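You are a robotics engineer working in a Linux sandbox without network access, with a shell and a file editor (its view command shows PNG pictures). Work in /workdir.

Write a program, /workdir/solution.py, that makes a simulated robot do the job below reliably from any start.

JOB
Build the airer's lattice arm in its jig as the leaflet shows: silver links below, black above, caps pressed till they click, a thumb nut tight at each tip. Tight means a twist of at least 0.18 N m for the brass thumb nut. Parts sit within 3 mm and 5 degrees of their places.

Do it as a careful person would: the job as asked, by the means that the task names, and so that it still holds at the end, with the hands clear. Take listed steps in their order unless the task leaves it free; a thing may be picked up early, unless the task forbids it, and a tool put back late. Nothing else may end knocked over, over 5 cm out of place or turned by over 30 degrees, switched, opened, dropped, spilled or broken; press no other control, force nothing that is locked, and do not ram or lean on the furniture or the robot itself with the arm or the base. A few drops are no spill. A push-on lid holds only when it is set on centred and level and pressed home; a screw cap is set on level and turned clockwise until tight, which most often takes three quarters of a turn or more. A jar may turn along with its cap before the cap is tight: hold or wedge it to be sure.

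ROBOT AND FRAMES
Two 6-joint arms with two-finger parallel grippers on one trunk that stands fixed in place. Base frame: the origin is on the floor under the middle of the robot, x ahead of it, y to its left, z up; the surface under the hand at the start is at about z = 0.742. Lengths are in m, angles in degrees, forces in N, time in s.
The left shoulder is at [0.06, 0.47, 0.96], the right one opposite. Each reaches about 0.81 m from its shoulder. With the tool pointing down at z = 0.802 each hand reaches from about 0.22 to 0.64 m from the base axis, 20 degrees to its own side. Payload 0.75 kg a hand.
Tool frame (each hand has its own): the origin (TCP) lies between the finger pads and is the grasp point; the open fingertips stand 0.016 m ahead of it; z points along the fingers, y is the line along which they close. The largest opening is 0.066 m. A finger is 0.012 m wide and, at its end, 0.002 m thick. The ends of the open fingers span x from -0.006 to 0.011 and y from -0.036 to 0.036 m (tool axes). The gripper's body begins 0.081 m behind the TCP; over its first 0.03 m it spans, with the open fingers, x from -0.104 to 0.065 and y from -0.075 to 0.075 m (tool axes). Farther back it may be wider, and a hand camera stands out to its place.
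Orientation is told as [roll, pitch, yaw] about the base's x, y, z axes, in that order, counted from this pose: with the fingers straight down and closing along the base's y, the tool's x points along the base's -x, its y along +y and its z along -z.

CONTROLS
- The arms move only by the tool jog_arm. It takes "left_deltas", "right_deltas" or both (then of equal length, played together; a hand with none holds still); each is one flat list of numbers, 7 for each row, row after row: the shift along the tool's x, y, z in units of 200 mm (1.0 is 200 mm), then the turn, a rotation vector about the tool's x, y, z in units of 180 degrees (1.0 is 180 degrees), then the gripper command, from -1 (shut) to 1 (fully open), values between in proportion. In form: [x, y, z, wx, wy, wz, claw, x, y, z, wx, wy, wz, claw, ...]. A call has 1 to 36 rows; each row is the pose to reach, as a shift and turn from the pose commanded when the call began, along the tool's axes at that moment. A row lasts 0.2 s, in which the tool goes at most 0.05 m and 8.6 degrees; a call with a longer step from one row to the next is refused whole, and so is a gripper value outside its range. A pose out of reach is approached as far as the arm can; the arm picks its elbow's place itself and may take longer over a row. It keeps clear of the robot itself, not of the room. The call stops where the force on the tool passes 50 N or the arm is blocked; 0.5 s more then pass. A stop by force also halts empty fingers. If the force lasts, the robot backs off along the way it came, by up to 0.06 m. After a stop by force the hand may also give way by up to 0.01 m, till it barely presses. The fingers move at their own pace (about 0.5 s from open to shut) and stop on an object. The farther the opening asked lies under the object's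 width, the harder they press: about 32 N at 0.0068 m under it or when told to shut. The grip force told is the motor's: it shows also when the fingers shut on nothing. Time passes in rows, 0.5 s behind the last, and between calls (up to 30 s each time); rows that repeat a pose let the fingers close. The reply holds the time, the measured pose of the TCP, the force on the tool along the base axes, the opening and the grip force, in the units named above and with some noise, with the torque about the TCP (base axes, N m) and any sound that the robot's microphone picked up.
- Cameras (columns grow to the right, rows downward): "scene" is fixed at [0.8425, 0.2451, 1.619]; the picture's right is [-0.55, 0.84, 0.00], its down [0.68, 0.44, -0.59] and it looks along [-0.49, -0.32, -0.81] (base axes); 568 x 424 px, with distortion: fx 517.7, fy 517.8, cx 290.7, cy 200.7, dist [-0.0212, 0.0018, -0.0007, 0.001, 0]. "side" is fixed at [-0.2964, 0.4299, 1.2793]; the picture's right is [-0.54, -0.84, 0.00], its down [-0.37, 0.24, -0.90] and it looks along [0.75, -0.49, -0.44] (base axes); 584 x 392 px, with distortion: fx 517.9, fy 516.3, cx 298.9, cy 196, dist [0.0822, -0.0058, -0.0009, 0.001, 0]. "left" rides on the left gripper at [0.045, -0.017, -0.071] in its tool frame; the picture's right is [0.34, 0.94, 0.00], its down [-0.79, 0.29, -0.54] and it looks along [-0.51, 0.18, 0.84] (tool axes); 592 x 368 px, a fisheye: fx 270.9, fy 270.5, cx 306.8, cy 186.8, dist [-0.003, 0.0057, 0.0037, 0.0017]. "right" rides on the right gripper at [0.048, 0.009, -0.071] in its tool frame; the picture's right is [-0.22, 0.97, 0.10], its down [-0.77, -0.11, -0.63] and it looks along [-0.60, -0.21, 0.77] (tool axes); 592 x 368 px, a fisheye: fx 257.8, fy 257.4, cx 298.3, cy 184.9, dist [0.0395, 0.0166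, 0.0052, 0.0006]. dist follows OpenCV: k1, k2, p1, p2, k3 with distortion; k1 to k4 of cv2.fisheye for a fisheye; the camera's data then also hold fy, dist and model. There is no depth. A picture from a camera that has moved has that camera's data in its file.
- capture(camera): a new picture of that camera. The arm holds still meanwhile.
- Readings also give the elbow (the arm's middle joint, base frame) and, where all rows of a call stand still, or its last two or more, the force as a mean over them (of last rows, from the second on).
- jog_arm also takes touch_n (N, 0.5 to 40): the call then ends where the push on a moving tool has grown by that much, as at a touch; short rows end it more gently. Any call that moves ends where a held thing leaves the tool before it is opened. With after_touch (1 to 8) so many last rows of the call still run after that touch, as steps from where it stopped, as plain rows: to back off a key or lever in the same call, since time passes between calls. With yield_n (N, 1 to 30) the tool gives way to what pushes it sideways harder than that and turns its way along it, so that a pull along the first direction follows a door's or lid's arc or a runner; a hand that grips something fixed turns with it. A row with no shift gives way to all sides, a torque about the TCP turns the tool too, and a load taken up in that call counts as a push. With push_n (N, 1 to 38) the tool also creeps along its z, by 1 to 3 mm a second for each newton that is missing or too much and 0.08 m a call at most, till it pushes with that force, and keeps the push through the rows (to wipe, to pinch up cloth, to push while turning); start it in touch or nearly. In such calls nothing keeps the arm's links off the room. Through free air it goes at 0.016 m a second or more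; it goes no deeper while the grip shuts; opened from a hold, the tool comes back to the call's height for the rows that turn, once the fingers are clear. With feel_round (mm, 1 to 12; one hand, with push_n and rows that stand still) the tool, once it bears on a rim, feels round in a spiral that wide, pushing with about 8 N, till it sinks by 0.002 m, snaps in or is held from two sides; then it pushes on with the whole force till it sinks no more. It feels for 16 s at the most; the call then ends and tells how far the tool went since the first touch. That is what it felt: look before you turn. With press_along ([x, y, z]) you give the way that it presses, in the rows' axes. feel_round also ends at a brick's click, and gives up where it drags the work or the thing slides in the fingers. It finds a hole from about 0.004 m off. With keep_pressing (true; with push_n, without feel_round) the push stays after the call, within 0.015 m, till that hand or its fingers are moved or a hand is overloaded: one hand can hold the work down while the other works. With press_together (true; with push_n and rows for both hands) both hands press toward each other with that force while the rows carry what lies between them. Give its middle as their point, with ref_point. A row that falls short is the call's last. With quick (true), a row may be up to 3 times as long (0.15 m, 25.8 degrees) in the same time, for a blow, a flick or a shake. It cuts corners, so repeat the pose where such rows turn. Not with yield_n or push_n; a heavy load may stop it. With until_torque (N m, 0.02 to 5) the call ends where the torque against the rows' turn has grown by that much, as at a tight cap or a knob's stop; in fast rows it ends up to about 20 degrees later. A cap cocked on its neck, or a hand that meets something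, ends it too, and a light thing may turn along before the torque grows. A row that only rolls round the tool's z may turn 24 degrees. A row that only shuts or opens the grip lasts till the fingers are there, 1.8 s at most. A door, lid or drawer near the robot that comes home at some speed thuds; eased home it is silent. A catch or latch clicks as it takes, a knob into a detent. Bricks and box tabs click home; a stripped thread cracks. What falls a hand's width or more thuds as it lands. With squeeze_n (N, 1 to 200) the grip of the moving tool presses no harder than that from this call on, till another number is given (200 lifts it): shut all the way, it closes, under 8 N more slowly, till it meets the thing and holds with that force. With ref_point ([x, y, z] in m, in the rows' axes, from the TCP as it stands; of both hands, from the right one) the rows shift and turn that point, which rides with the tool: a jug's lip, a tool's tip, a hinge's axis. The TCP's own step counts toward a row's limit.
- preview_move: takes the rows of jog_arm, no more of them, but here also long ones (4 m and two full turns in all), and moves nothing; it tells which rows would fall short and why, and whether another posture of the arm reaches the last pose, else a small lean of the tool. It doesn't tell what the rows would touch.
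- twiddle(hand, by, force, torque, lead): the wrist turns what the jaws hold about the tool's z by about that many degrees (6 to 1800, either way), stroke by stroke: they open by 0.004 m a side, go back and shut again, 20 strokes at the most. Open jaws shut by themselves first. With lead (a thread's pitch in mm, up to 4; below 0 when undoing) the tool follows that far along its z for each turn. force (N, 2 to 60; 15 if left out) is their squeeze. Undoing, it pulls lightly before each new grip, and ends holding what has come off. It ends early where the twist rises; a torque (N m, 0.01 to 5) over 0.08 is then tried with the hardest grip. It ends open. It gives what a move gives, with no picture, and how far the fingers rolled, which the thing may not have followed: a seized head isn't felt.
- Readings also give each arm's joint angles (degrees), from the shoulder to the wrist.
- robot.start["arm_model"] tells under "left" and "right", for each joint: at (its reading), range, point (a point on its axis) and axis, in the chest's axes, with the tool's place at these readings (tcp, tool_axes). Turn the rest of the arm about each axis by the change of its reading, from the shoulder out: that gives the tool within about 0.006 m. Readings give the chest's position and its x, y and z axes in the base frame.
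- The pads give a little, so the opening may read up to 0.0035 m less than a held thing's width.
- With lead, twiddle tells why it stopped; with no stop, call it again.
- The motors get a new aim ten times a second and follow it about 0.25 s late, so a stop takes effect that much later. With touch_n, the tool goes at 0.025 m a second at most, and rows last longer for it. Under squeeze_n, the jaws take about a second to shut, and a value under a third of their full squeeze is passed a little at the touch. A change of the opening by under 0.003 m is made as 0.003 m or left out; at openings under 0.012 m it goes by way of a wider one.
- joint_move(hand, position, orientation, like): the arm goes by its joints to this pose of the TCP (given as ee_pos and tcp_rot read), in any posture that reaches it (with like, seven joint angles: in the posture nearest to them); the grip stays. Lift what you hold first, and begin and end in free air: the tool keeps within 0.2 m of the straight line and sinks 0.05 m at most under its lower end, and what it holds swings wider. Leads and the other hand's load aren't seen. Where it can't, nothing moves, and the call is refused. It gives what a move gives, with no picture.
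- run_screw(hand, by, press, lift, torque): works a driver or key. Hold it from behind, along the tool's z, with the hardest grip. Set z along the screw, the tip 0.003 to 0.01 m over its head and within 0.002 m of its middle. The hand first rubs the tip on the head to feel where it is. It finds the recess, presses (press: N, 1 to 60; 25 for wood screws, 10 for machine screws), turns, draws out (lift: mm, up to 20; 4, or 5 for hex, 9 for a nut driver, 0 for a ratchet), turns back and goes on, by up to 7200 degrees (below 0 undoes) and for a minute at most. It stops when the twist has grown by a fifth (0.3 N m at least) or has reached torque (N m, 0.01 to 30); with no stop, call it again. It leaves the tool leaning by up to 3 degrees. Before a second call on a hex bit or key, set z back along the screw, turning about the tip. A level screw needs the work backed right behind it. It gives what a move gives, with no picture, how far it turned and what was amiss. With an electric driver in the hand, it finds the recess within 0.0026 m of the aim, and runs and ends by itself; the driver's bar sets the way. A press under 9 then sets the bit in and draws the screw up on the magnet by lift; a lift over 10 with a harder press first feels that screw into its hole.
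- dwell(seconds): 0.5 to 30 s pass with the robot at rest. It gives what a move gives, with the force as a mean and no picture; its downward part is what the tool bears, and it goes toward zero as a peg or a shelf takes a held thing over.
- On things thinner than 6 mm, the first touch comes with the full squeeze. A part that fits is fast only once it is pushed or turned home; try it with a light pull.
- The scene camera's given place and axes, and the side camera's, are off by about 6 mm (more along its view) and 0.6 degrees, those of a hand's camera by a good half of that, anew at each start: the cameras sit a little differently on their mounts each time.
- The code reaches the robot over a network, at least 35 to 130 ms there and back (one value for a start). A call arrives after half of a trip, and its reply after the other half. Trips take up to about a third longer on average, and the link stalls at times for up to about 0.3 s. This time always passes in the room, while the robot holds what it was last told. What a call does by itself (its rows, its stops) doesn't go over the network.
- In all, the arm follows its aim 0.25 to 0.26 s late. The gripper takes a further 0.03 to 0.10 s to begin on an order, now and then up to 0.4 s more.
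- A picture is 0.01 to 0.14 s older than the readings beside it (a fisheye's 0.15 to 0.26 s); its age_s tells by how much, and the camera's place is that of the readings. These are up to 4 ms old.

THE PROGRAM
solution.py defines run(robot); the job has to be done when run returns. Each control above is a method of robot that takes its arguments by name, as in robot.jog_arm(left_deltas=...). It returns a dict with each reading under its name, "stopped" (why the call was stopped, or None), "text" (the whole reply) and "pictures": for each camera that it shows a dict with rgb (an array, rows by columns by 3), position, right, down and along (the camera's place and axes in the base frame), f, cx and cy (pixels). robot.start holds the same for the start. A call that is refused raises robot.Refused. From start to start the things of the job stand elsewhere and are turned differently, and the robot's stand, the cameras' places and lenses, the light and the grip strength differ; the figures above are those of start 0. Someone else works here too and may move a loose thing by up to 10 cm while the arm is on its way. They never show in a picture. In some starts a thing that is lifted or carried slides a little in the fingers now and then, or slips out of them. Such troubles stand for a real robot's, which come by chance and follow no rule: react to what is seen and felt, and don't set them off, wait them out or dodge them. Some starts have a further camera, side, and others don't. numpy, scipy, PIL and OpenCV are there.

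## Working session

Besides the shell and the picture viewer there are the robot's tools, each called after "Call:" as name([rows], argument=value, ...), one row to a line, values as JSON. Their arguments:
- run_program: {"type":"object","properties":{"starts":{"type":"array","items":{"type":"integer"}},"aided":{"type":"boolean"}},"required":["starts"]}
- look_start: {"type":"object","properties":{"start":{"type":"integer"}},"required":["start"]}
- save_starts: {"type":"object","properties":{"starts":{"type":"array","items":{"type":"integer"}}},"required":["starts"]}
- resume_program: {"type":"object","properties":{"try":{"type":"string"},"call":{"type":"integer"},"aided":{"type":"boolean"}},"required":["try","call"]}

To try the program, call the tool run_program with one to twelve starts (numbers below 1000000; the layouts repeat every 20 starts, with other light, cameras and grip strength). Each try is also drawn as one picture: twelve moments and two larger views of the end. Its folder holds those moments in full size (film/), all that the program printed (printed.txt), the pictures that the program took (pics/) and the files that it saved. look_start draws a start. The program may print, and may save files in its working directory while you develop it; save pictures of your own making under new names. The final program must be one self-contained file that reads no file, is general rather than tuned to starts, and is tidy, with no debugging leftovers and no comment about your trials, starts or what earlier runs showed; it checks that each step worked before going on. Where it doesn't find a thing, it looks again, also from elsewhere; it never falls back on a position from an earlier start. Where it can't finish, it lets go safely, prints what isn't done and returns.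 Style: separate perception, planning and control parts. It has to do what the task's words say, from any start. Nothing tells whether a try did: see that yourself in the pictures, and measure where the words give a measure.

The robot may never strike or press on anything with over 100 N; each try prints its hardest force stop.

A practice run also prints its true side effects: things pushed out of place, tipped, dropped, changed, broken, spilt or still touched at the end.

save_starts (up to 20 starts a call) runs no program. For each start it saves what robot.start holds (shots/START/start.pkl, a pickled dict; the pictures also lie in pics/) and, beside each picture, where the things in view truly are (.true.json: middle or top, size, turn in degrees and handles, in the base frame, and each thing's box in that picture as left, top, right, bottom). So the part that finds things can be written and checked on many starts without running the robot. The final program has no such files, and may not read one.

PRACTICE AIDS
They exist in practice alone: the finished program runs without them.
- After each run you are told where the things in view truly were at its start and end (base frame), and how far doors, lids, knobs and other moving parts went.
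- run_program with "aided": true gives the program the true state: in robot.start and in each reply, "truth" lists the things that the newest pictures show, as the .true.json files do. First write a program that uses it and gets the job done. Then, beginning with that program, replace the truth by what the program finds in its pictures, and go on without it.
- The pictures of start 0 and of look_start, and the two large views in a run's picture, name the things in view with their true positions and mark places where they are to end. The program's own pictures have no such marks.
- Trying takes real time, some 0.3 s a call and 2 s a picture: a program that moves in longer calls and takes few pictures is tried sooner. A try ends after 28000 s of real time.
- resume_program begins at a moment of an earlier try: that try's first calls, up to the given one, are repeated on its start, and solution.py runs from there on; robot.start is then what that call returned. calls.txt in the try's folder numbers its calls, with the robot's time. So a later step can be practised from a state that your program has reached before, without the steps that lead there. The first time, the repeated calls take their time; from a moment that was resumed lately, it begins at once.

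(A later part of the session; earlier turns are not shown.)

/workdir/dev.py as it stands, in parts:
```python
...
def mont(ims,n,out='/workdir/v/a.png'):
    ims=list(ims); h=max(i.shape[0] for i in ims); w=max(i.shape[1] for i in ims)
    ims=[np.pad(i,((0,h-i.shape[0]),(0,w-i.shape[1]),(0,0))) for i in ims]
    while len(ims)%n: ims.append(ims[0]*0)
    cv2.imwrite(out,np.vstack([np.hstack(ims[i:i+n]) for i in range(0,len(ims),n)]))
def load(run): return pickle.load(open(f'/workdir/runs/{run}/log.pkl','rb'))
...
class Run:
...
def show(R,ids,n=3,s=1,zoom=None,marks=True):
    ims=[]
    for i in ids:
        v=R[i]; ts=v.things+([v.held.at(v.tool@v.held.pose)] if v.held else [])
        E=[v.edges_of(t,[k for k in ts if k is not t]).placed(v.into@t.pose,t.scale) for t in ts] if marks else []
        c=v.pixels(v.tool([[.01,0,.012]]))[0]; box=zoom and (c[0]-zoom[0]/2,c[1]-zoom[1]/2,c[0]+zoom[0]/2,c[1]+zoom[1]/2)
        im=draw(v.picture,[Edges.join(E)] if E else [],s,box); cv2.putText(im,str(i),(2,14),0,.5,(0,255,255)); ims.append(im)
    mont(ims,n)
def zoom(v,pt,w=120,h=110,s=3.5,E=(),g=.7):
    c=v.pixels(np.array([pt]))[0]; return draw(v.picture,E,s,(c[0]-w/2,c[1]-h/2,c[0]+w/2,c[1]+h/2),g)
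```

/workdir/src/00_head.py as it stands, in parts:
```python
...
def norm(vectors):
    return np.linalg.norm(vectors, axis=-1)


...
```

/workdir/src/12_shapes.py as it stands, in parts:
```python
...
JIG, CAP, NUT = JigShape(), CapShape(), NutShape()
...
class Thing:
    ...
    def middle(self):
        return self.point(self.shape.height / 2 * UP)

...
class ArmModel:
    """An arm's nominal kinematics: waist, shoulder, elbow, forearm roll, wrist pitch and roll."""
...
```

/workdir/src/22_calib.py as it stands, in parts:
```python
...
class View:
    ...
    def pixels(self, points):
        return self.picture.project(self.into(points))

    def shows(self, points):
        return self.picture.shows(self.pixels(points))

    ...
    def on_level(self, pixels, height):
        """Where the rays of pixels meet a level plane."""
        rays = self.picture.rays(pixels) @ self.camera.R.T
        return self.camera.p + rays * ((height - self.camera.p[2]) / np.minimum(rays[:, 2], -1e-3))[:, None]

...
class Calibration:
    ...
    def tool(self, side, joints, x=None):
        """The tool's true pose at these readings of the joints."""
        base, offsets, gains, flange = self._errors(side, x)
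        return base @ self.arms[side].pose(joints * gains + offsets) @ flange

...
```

```bash
cd /workdir && ls runs | tail -2; grep -v -E 'settle|look' runs/012*/dev.txt | sed 's/  */ /g; s/sd .*//'
```

```text
011_start4
012_start0
[0] pins [0. 0.]
[0] === PLAN cap [(-1, 2)] left 0.3 lean 0.0 [ 3.47 0. 18.1 ] True (-47.5 113.4 21.6 y-120.0 t0.0)
[3] confirm cap 70 0.81 0.97 [ 0.05 -0.98 0.24] [-0.01 -0.02 0. ]
[26] before (3.6 -0.0 19.0 y-179.9 t179.7)
[27] shut 13.6 14.783023319901337 [ 0.23 0.27 -0.83]
[29] track 12 0.57 [ 0.45 -0.64 0.01] [0. 0. 0.] 
[30] held (2.8 0.1 19.0 y-179.9 t179.7) 13.6
[33] track 19 0.95 [ 0.17 -0.45 0.01] [-0. -0. 0.] 
[44] sink [ -0.26 -0.3 -11.28] [-0.62 -0.01 -0.75] [-1.1 -0.4 2.8]
[45] sink [ 0.25 -0.87 -8.24] [-0.84 -0.26 1.19] [-4.9 4.7 0.5]
[46] sink [ 0.39 -0.11 -5.9 ] [-0.76 -0.26 0.9 ] [-3.9 4.4 3.9]
[47] sink [-0.08 0.61 -3.72] [-0.6 -0.17 0.85] [-1.8 0.9 1.8]
[48] sink [ 0.29 0.52 -2.6 ] [-0.65 -0.24 1.25] [0. 0.3 2.4]
[49] sink [ 0.25 0.55 -2.29] [-0.78 -0.13 2.48] [ 0.3 -0.8 2.7]
[50] sink [0.18 0.56 1.02] [-1.02 0.03 2.06] [-2.8 2.9 3.8]
[51] sink [0.15 0.58 1.11] [-1.01 -0. 3. ] [-1.8 0.3 2.4]
[52] sink [0.18 0.56 1.2 ] [-1.03 0.02 2.36] [-5.5 5.3 6.2]
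[53] sink [-0.18 0.75 1.27] [-1.09 0.27 1.96] [-4.8 5.4 8.8]
[53] left -1.2720348599883184
[54] track 18 1.0 [ 0.1 -0.14 0. ] [-0. 0. 0.] 
[55] TEXT jog_arm ['heard: snap'] None
[55] 5 [0.05 1.28 2.39] [0.11 0.05 0.35] [ 6.3 -9.2 12.7] [ 0.18 0.05 -0.06] 13.5
[55] [ 0.06 0.01 0.58 -0.01 0.21 -0.36] [-0. 2.57 1.32 -0.03 -0.02 0. ]
[56] 10 [0.16 1.11 2.51] [0.31 0.27 0.07] [ 7.1 -9.4 16.3] [ 0.16 0.18 -0.03] 13.5
[56] [ 0.08 0.91 0.48 -0.06 0.62 -0.04] [-0.01 5.15 2.65 -0.03 -0. 0. ]
[57] 15 [0.36 1.1 2.6 ] [0.34 0.2 0.14] [ 2.9 -4.9 19. ] [-0.13 -0.26 -0.1 ] 13.6
[57] [ 0.06 1.48 0.79 0.01 0.64 -0.17] [-0.01 7.73 3.98 -0.05 0.01 -0. ]
[58] 20 [0.65 0.98 3.28] [0.34 0.19 0.15] [ 9. -10.7 19.6] [0.2 0.06 0.03] 13.299999999999999
[58] [ 0.07 2.03 1.03 0.01 0.74 -0.17] [-0.01 10.3 5.31 -0.07 0.02 -0. ]
[59] 25 [0.69 0.95 3.49] [0.33 0.25 0.08] [ 12.8 -14.4 27.9] [ 0.25 0.09 -0.06] 13.299999999999999
[59] [ 0.09 2.66 1.31 -0.06 0.76 -0.04] [-0.01 12.86 6.63 -0.08 0.02 -0. ]
[60] 30 [0.81 0.98 3.59] [0.35 0.21 0.06] [ 5.8 -8.7 31.1] [ 0.03 -0.24 0.03] 13.299999999999999
[60] [ 0.08 3.23 1.64 -0.03 0.75 -0.06] [-0.02 15.44 7.95 -0.1 0.03 -0. ]
[61] 35 [0.81 0.97 3.68] [0.35 0.21 0.06] [ 5.6 -8.1 33.4] [-0.05 -0.29 0.01] 13.299999999999999
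[61] [ 0.08 3.78 1.97 -0.04 0.75 -0.06] [-0.02 18.01 9.27 -0.12 0.03 -0. ]
[62] TEXT jog_arm ['heard: pop'] None
[63] track 18 1.0 [ 0.02 -0.35 0. ] [-0. 0. -0.] 
[68] confirm cap 22 0.76 0.76 [ 1.55 -3.44 2.36] [0.06 0.13 0. ]
[68] RESULT [ 1.04 -4.24 -0.29]
[68] pins [0. 0.]
[68] === PLAN cap [(0, 1)] left 1.5 lean 10.000000000000028 [ 1.24 0. 19.31] True (0.4 56.5 21.6 y-45.0 t0.0)
[70] confirm cap 86 0.91 0.98 [ 0.25 -0.73 0.87] [-0. -0.01 -0. ]
[76] before (4.9 0.3 18.6 y-179.9 t169.8)
[77] shut 13.299999999999999 14.783023319901337 [-0.32 1.57 0.01]
[79] track 12 0.57 [ 0.22 -0.39 0.01] [-0. -0. -0.] 
[80] held (4.5 -0.0 18.7 y-179.9 t169.8) 13.299999999999999
[83] track 18 0.9 [ 0.27 -0.09 0. ] [-0. -0. 0.] 
[91] sink [ 0.9 0.12 -12.05] [-0.3 -0.61 -2.92] [ 2.6 -3. 2.1]
[92] sink [ 0.18 -0.25 -10.36] [-0.48 -0.44 -2.38] [-2.5 2.3 1.8]
[93] sink [ -1.27 0.73 -10.42] [-0.19 -0.07 -2.36] [-4.5 4.7 2.2]
[94] sink [-1.41 1.32 -9.17] [ 0.2 -0.31 -4.84] [-0.4 0.2 2.2]
[95] sink [-0.81 0.62 -7.79] [ 0.13 -0.59 -5.87] [-3. 4.9 1.3]
[96] sink [-1.04 0.86 -7.61] [ 0.22 -0.55 -6.2 ] [ 1.5 -2.8 3.1]
[97] sink [-0.18 -0.23 -4.17] [-0.06 -0.86 -6.85] [-4.2 4.9 2.1]
[98] sink [-0.57 0.4 -3.25] [ 0.15 -0.78 -7.17] [-4.5 5.5 0.5]
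[99] sink [-0.54 0.42 -3.25] [ 0.18 -0.82 -7.18] [-4.3 4.5 2.1]
[100] sink [-0.45 0.43 -2.81] [ 0.14 -0.86 -7.19] [-2.4 2.7 1.2]
[101] sink [-0.17 0.16 0.16] [-0.04 -0.92 -6.8 ] [-7. 7.6 3.7]
[102] sink [-0.6 0.74 0.1 ] [ 0. -0.88 -6.18] [-4. 4.4 3.7]
[103] sink [-0.79 0.64 0.2 ] [-0.29 -0.78 -5.67] [-4.5 5.3 5. ]
[104] sink [-0.95 0.79 0.28] [-0.21 -0.85 -5.84] [-12.1 14.1 8.1]
[104] left -0.28358454080659734
[105] track 20 1.0 [0.26 0.03 0. ] [ 0. -0. -0.] 
[106] 10 [-1.03 0.8 0.39] [-0.23 -0.85 -5.89] [-11.1 12.2 11.8] [0.34 0.25 0.01] 13.299999999999999
[107] TEXT jog_arm ['heard: snap'] None
[107] 20 [-2.17 1.5 2.33] [-0.01 -0.71 -6.09] [-13.4 16. 20.6] [ 0.49 0.39 -0.01] 13.2
[108] 30 [-5.64 4.44 2.47] [ 0.86 0.01 -6.05] [-18.5 22.2 29.2] [0.62 0.48 0.02] 13.4
[109] relaxed [-5.28 3.83 1.63] [ 0.73 -0.11 -6.03] [-7.6 8.8 1.4] [-0.05 -0.23 0. ] 13.4
[110] track 0 0.0 [-0. 0. -0.] [ 0. 0. -0.] 
[115] confirm cap 30 1.0 1.0 [-3.36 3.15 -0.53] [-0.06 0.01 0.01]
[115] RESULT [ 1.41 -0.34 -2.44]
[115] pins [0. 0.]
[115] === PLAN cap [(-1, -2)] right 0.0 lean 0.0 [ 3.47 0. 18.1 ] True (-47.5 -114.0 21.6 y45.0 t0.0)
[118] confirm cap 77 0.89 0.89 [ 0.05 0.14 -0.15] [ 0.01 -0.04 0. ]
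[142] before (4.0 0.1 19.3 y179.9 t179.7)
[143] shut 0.0 14.783023319901337 [ 0.32 -0.62 -1.11]
[145] track 0 0.0 [0. 0. 0.] [0. 0. 0.] 
[146] held (4.0 -0.0 19.3 y179.9 t179.7) 0.0
[149] track 0 0.0 [0. 0. 0.] [0. 0. 0.] 
[157] sink [ 1.97 1.72 -8.23] [ 0.48 -0.61 4.54] [-5.9 -4.4 0.5]
[158] sink [ 1.86 1.83 -6.89] [ 0.57 -0.59 4.05] [-6.5 -6.5 7.7]
[159] sink [ 1.63 1.61 -6.87] [ 0.53 -0.51 4.2 ] [-7.3 -6.9 13. ]
[160] sink [ 1.37 1.48 -6.85] [ 0.46 -0.46 4.36] [-7. -7.3 18.4]
[161] sink [ 1.41 1.4 -6.83] [ 0.55 -0.38 4.6 ] [-8.7 -8.9 19.8]
[161] left 6.826396049056209
[162] track 0 0.0 [0. 0. 0.] [0. 0. 0.] 
[163] track 0 0.0 [0. 0. 0.] [0. 0. 0.] 
[168] confirm cap 8 0.16 0.16 [-2.49 -0.84 -1.2 ] [-0.06 -0.06 0. ]
[168] RESULT [-4.25 -2.31 5.51]
[168] pins [0. 0.]
[168] === PLAN thumb nut [(0, 3)] left 0.2 lean 0.0 [-0. 0. 18.6] True (0.2 170.6 21.6 y-90.0 t0.0)
[171] confirm thumb nut 97 0.79 0.76 [-0.02 -0.77 0.51] [ 0. -0.01 0. ]
[179] before (-0.4 -0.0 18.6 y179.9 t179.6)
[180] shut 21.7 24.208440872858564 [-0.29 -1.38 0.18]
[182] track 37 0.71 [ 0.9 -1.87 0.04] [ 0. -0. -0.] 
[183] held (-2.5 -0.2 18.6 y179.9 t179.6) 21.7
[186] track 41 0.79 [-0.02 -0.32 0.01] [-0. -0. -0.] 
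[199] sink [ 0.07 -0.5 -10.88] [-0.17 -0.04 -1.45] [-3.8 3.5 1.6]
[200] sink [-0.32 -0.42 -7.56] [-0.24 -0.01 -0.08] [-3. 3.5 1.9]
[201] sink [-0.42 -0.26 -7.58] [-0.18 -0.02 -1.89] [-4.9 2.9 2.6]
[202] sink [-0.79 -0.07 -7.41] [-0.15 0.04 -0.2 ] [-2.6 2.4 7.4]
[203] sink [-0.83 -0.14 -7.31] [-0.08 -0.04 -0.16] [-4.4 3.7 9.8]
[203] left 7.311843937121108
[204] track 43 0.8 [-0.06 -0.01 -0. ] [-0. 0. 0.] 
[205] TEXT twiddle ['fingers rolled: 121.0', 'strokes: 4', 'stopped: the grip shut on nothing'] the grip shut on nothing
[205] tw [ 2.02 6.5 12.01] [ -0.54 -0.98 104.59] [-0.8 -1.3 0.9] [-0.12 0.01 -0.03] 26.8
[205] [-40.77 44.13 74.86 -0.42 60.07 151.02]
[207] TEXT twiddle ['fingers rolled: 0.0', 'strokes: 0', 'stopped: the jaws are shut, and hold nothing'] the jaws are shut, and hold nothing
[207] tw [ 0.54 4.08 12.43] [ -0.71 -0.86 104.94] [-0.9 -1. 1.3] [-0.12 0.01 -0.06] 26.700000000000003
[207] [-40.78 44.13 74.87 -0.38 60.09 151.11]
[209] TEXT twiddle ['fingers rolled: 0.0', 'strokes: 0', 'stopped: the jaws are shut, and hold nothing'] the jaws are shut, and hold nothing
[209] tw [ 0.5 3.85 12.47] [ -0.66 -0.78 105.07] [-0.8 -0.4 1.5] [-0.11 0.07 -0.02] 26.599999999999998
[209] [-40.78 44.13 74.87 -0.38 60.09 151.21]
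[211] TEXT twiddle ['fingers rolled: 0.0', 'strokes: 0', 'stopped: the jaws are shut, and hold nothing'] the jaws are shut, and hold nothing
[211] tw [ 0.33 3.75 12.52] [ -0.69 -0.75 105.13] [-1.3 -1.6 1.8] [-0.1 0.05 -0.02] 26.599999999999998
[211] [-40.77 44.14 74.86 -0.35 60.09 151.25]
[212] SNAP
[212] cpu 4.633798713
```

```bash
cd /workdir
grep -E 'look' runs/012*/dev.txt | sed 's/  */ /g'; sed -n '/^\[118\]/,/^\[142\]/p' runs/012*/dev.txt | sed 's/  */ /g' | sed -n '3,14p'; python -c "
from dev import *
R=Run('012_start0'); show(R,[3,29,54,63,68,105,115,118,145,182,204,206],4,1.5,(300,260))
A=ArmModel('left',load('011_start0')[0][2])
for i in range(60,68):
    r=R.L[i][2]
    if 'left_ee_pos' in r: print(i,r['left_ee_pos'],r['left_tcp_rot'],r['left_force'],r['left_moment'])
"
```

```text
[3] look left True 188 0.98 [ 0.26 0.45 -0.28] [0.13 0.06 0.05]
[29] look left True 69 0.84 [0.07 0.22 0.07] [0.06 0. 0. ]
[33] look left True 89 1.0 [-0.43 -0.02 0. ] [-0.02 0.06 -0.07]
[54] look left True 76 0.99 [-0.64 -0.03 0.05] [-0.03 0.09 -0.05]
[63] look left True 80 1.0 [-0.18 -0.06 0.16] [-0.05 0.01 -0.05]
[68] look left True 145 1.0 [-0.27 0.15 -0.19] [ 0.04 0.04 -0.03]
[70] look left True 149 0.91 [ 0.48 0.36 -0.11] [ 0.13 -0.02 0.08]
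[79] look left True 55 0.81 [0.32 0.1 0.38] [ 0.01 -0.08 0.02]
[83] look left True 129 1.0 [-0.04 -0.25 0.03] [-0.01 -0.03 -0.01]
[105] look left True 120 0.95 [-0.25 -0.21 0.1 ] [ 0.02 -0.02 -0.06]
[110] look left True 122 1.0 [-0.66 0.1 -0.17] [0.05 0.07 0. ]
[115] look left True 131 0.98 [-0.61 -0.09 0.14] [-0.05 0.06 -0.02]
[118] look right True 220 0.99 [ 0.07 -0.1 0.06] [-0.02 0.01 0.06]
[145] look right True 52 0.84 [ 0.19 -0.4 0.21] [-0.06 -0.02 -0.04]
[149] look right True 128 1.0 [-0.51 0.18 -0.12] [-0. 0.05 0.02]
[162] look right True 131 1.0 [-0.81 0.13 -0.22] [-0.02 0.09 0.04]
[163] look right True 131 1.0 [-0.76 0.1 -0.21] [-0.02 0.08 -0.01]
[168] look right True 144 1.0 [-0.59 0.23 0.11] [ 0.07 0.06 -0. ]
[171] look left True 96 0.95 [ 0.08 0.15 -0.15] [0.09 0.02 0. ]
[182] look left False 96 0.95 [0. 0. 0.] [ 0. 0. -0.]
[186] look left True 94 0.98 [-0.55 0.59 0.24] [0. 0.07 0.03]
[204] look left True 86 0.97 [-0.65 0.65 0.23] [-0.01 0.08 -0.01]
[206] look left True 126 0.98 [ 0.31 1.69 -0.11] [ 0.08 -0.05 -0.18]
[208] look left True 130 0.98 [ 0.19 1.36 -0.12] [ 0.05 -0.04 -0.17]
[210] look left True 131 0.99 [ 0.16 1.09 -0.15] [ 0.06 -0.04 -0.14]
[212] look left True 133 0.99 [ 0.06 0.89 -0.15] [ 0.05 -0.03 -0.12]
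[120] settle [-0.27 1.17 0.99] [ 0.3 -0.17 0.08]
[121] settle [0.1 0.6 0.57] [ 0.16 -0.19 0.04]
[122] settle [ 0.71 -0.16 -2.94] [ 0.05 -0.43 0.02]
[123] settle [-0.97 -1.25 -1.99] [-0.26 0.1 -0.32]
[124] settle [-0.45 -0.56 -1.14] [-0.04 -0.09 0.14]
[125] settle [-0.39 -0.45 -1.16] [ 0.14 -0.2 0.13]
[126] settle [-0.39 -0.45 -1.16] [ 0.14 -0.2 0.13]
[127] settle [-0.39 -0.45 -1.16] [ 0.14 -0.2 0.13]
[128] settle [-0.39 -0.45 -1.16] [ 0.14 -0.2 0.13]
[129] settle [-0.39 -0.45 -1.16] [ 0.14 -0.2 0.13]
[130] settle [-0.39 -0.45 -1.16] [ 0.14 -0.2 0.13]
[131] settle [-0.39 -0.45 -1.16] [ 0.14 -0.2 0.13]
60 [0.4007, 0.0779, 0.7983] [1.7, -1.2, -116.8] [5.8, -8.7, 31.1] [0.03, -0.24, 0.03]
61 [0.4007, 0.0779, 0.7982] [1.7, -1.2, -116.8] [5.6, -8.1, 33.4] [-0.05, -0.29, 0.01]
62 [0.4005, 0.0784, 0.7991] [1.6, -1.1, -116.8] [-5.1, 6.4, -0.4] [-0.12, -0.22, -0.03]
64 [0.4005, 0.0785, 0.7994] [1.6, -1.1, -116.9] [-5.2, 4.7, -0.7] [-0.11, -0.19, -0.04]
65 [0.4002, 0.0788, 0.7996] [1.4, -1.1, -116.7] [-5.3, 5.5, 0.4] [-0.13, -0.19, -0.03]
66 [0.4004, 0.0789, 0.8187] [1.6, -1.1, -116.7] [0.5, -0.1, -4.2] [-0.16, -0.11, 0.04]
67 [0.4004, 0.0791, 0.8324] [1.8, -1.2, -116.7] [-0.6, 0.5, -4.4] [-0.14, -0.13, -0.01]
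```

View /workdir/v/a.png

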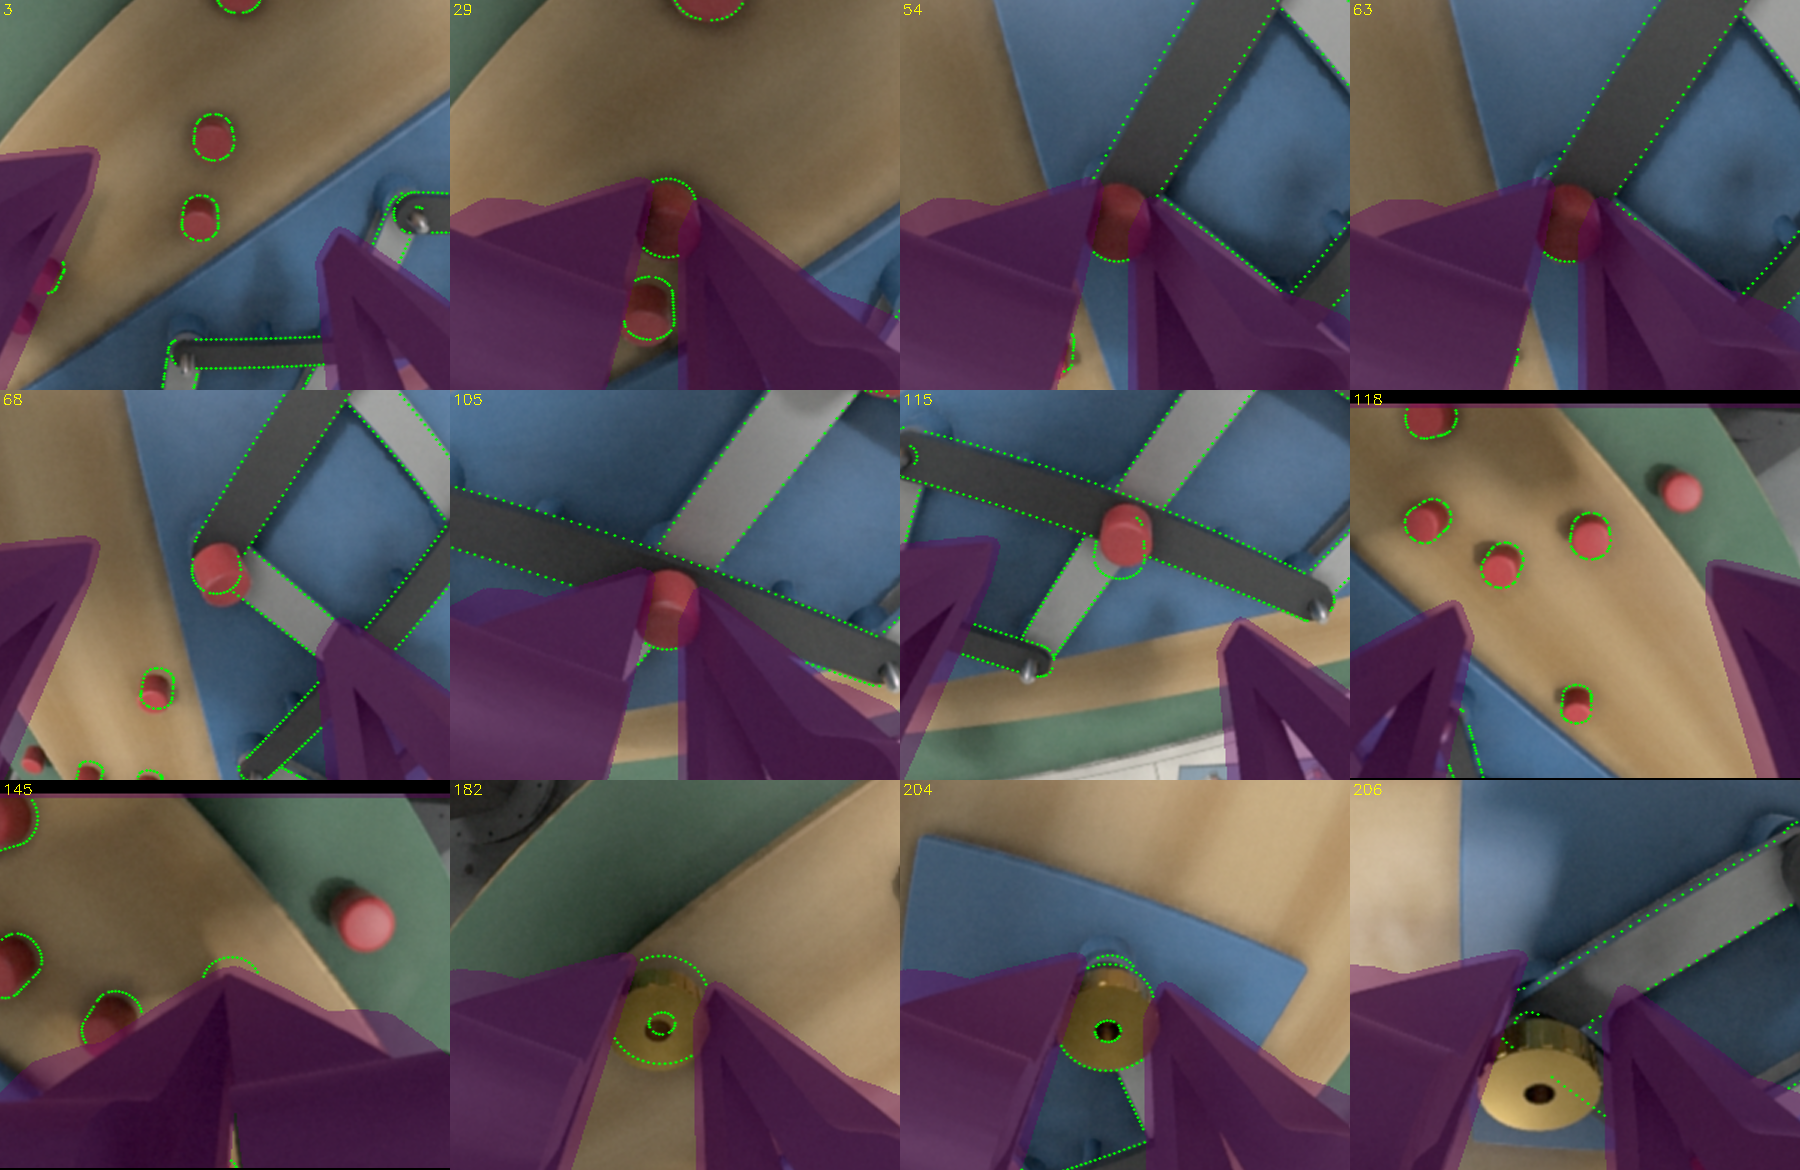

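```bash
cd /workdir && grep -E 'found (cap|thumb)' runs/011_start0/dev.txt; python -c "
from dev import *
R=Run('012_start0'); ims=[]
for i,k in ((3,0),(70,0),(118,0),(118,1),(145,0),(115,0),(68,0)):
    v=R[i]; c=sorted([t for t in v.things if t.shape is CAP and v.shows(t.middle[None])[0]],key=lambda t:norm(t.middle-v.tool.p))[k]
    ims.append(zoom(v,c.middle,70,70,6,g=.6))
v=R[145]; ims[4]=zoom(v,v.on_level([[v.pixels(v.tool([[.01,0,.012]]))[0]+[92,-45]]],0)[0],70,70,6,g=.6)
v=R[171]; ims.append(zoom(v,min([t for t in v.things if t.shape is NUT],key=lambda t:norm(t.middle-v.tool.p)).middle,70,70,6,g=.6))
for i in (79,83,186,204): v=R[i]; ims.append(zoom(v,v.tool(v.held.middle),105,105,4,g=.6))
mont(ims,4)"
```

```text
[29] found cap (-147.9 -19.6 -9.6 y-0.0 t0.0) 0.88
[29] found cap (-87.5 42.8 -9.9 y-0.0 t0.0) 0.8181818181818182
[29] found cap (-147.2 111.2 -9.1 y0.0 t0.0) 0.9
[29] found cap (-110.9 69.8 -10.3 y-0.0 t0.0) 0.72
[29] found cap (-113.3 -33.2 -9.8 y-0.0 t0.0) 0.8979591836734694
[29] found cap (-105.2 -67.2 -9.4 y0.0 t0.0) 0.8541666666666666
[29] found cap (-136.4 -92.6 -10.0 y-0.0 t0.0) 0.8085106382978723
[29] found thumb nut (-159.1 199.3 -6.4 y0.0 t0.0) 0.8913043478260869
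[29] found thumb nut (-137.6 -176.1 -9.8 y0.0 t0.0) 1.0
```

View /workdir/v/a.png

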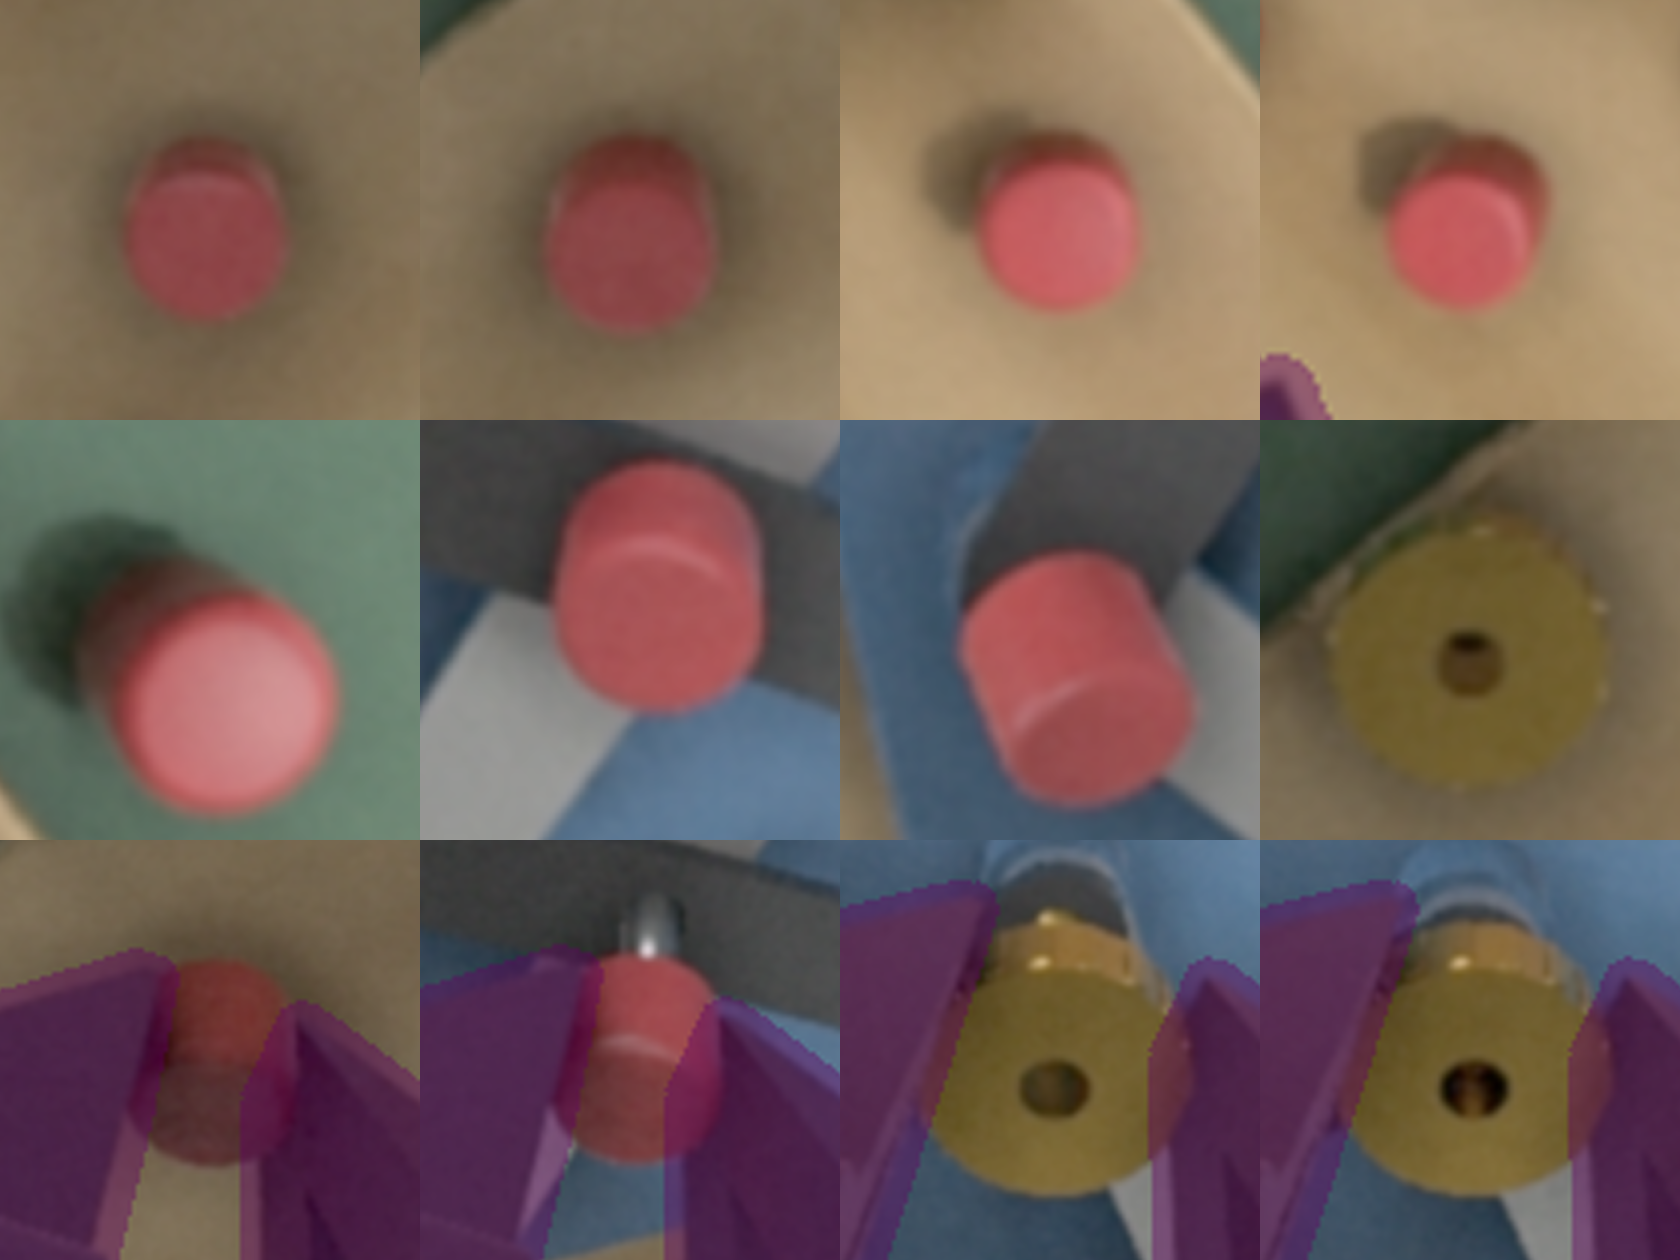

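```bash
cd /workdir && ls && wc -l src/*.py e9.py e10.py rec.py dev.py
```

```text
calib.pkl
dev.py
e1.py
e10.py
e2.py
e3.py
e4.py
e5.py
e6.py
e7.py
e8.py
e9.py
explib.py
mont.py
pics
rec.py
runs
shots
solution.py
src
start0
sv
t1.py
t10.py
t11.py
t12.py
t13.py
t14.py
t15.py
t2.py
t3.py
t4.py
t5.py
t6.py
t7.py
t8.py
t9.py
up.py
v
  122 src/00_head.py
   45 src/10_edges.py
  353 src/12_shapes.py
  160 src/20_vision.py
  255 src/22_calib.py
  105 src/24_things.py
  149 src/30_plan.py
  199 src/40_control.py
   94 e9.py
   20 e10.py
   44 rec.py
   91 dev.py
 1637 total
```

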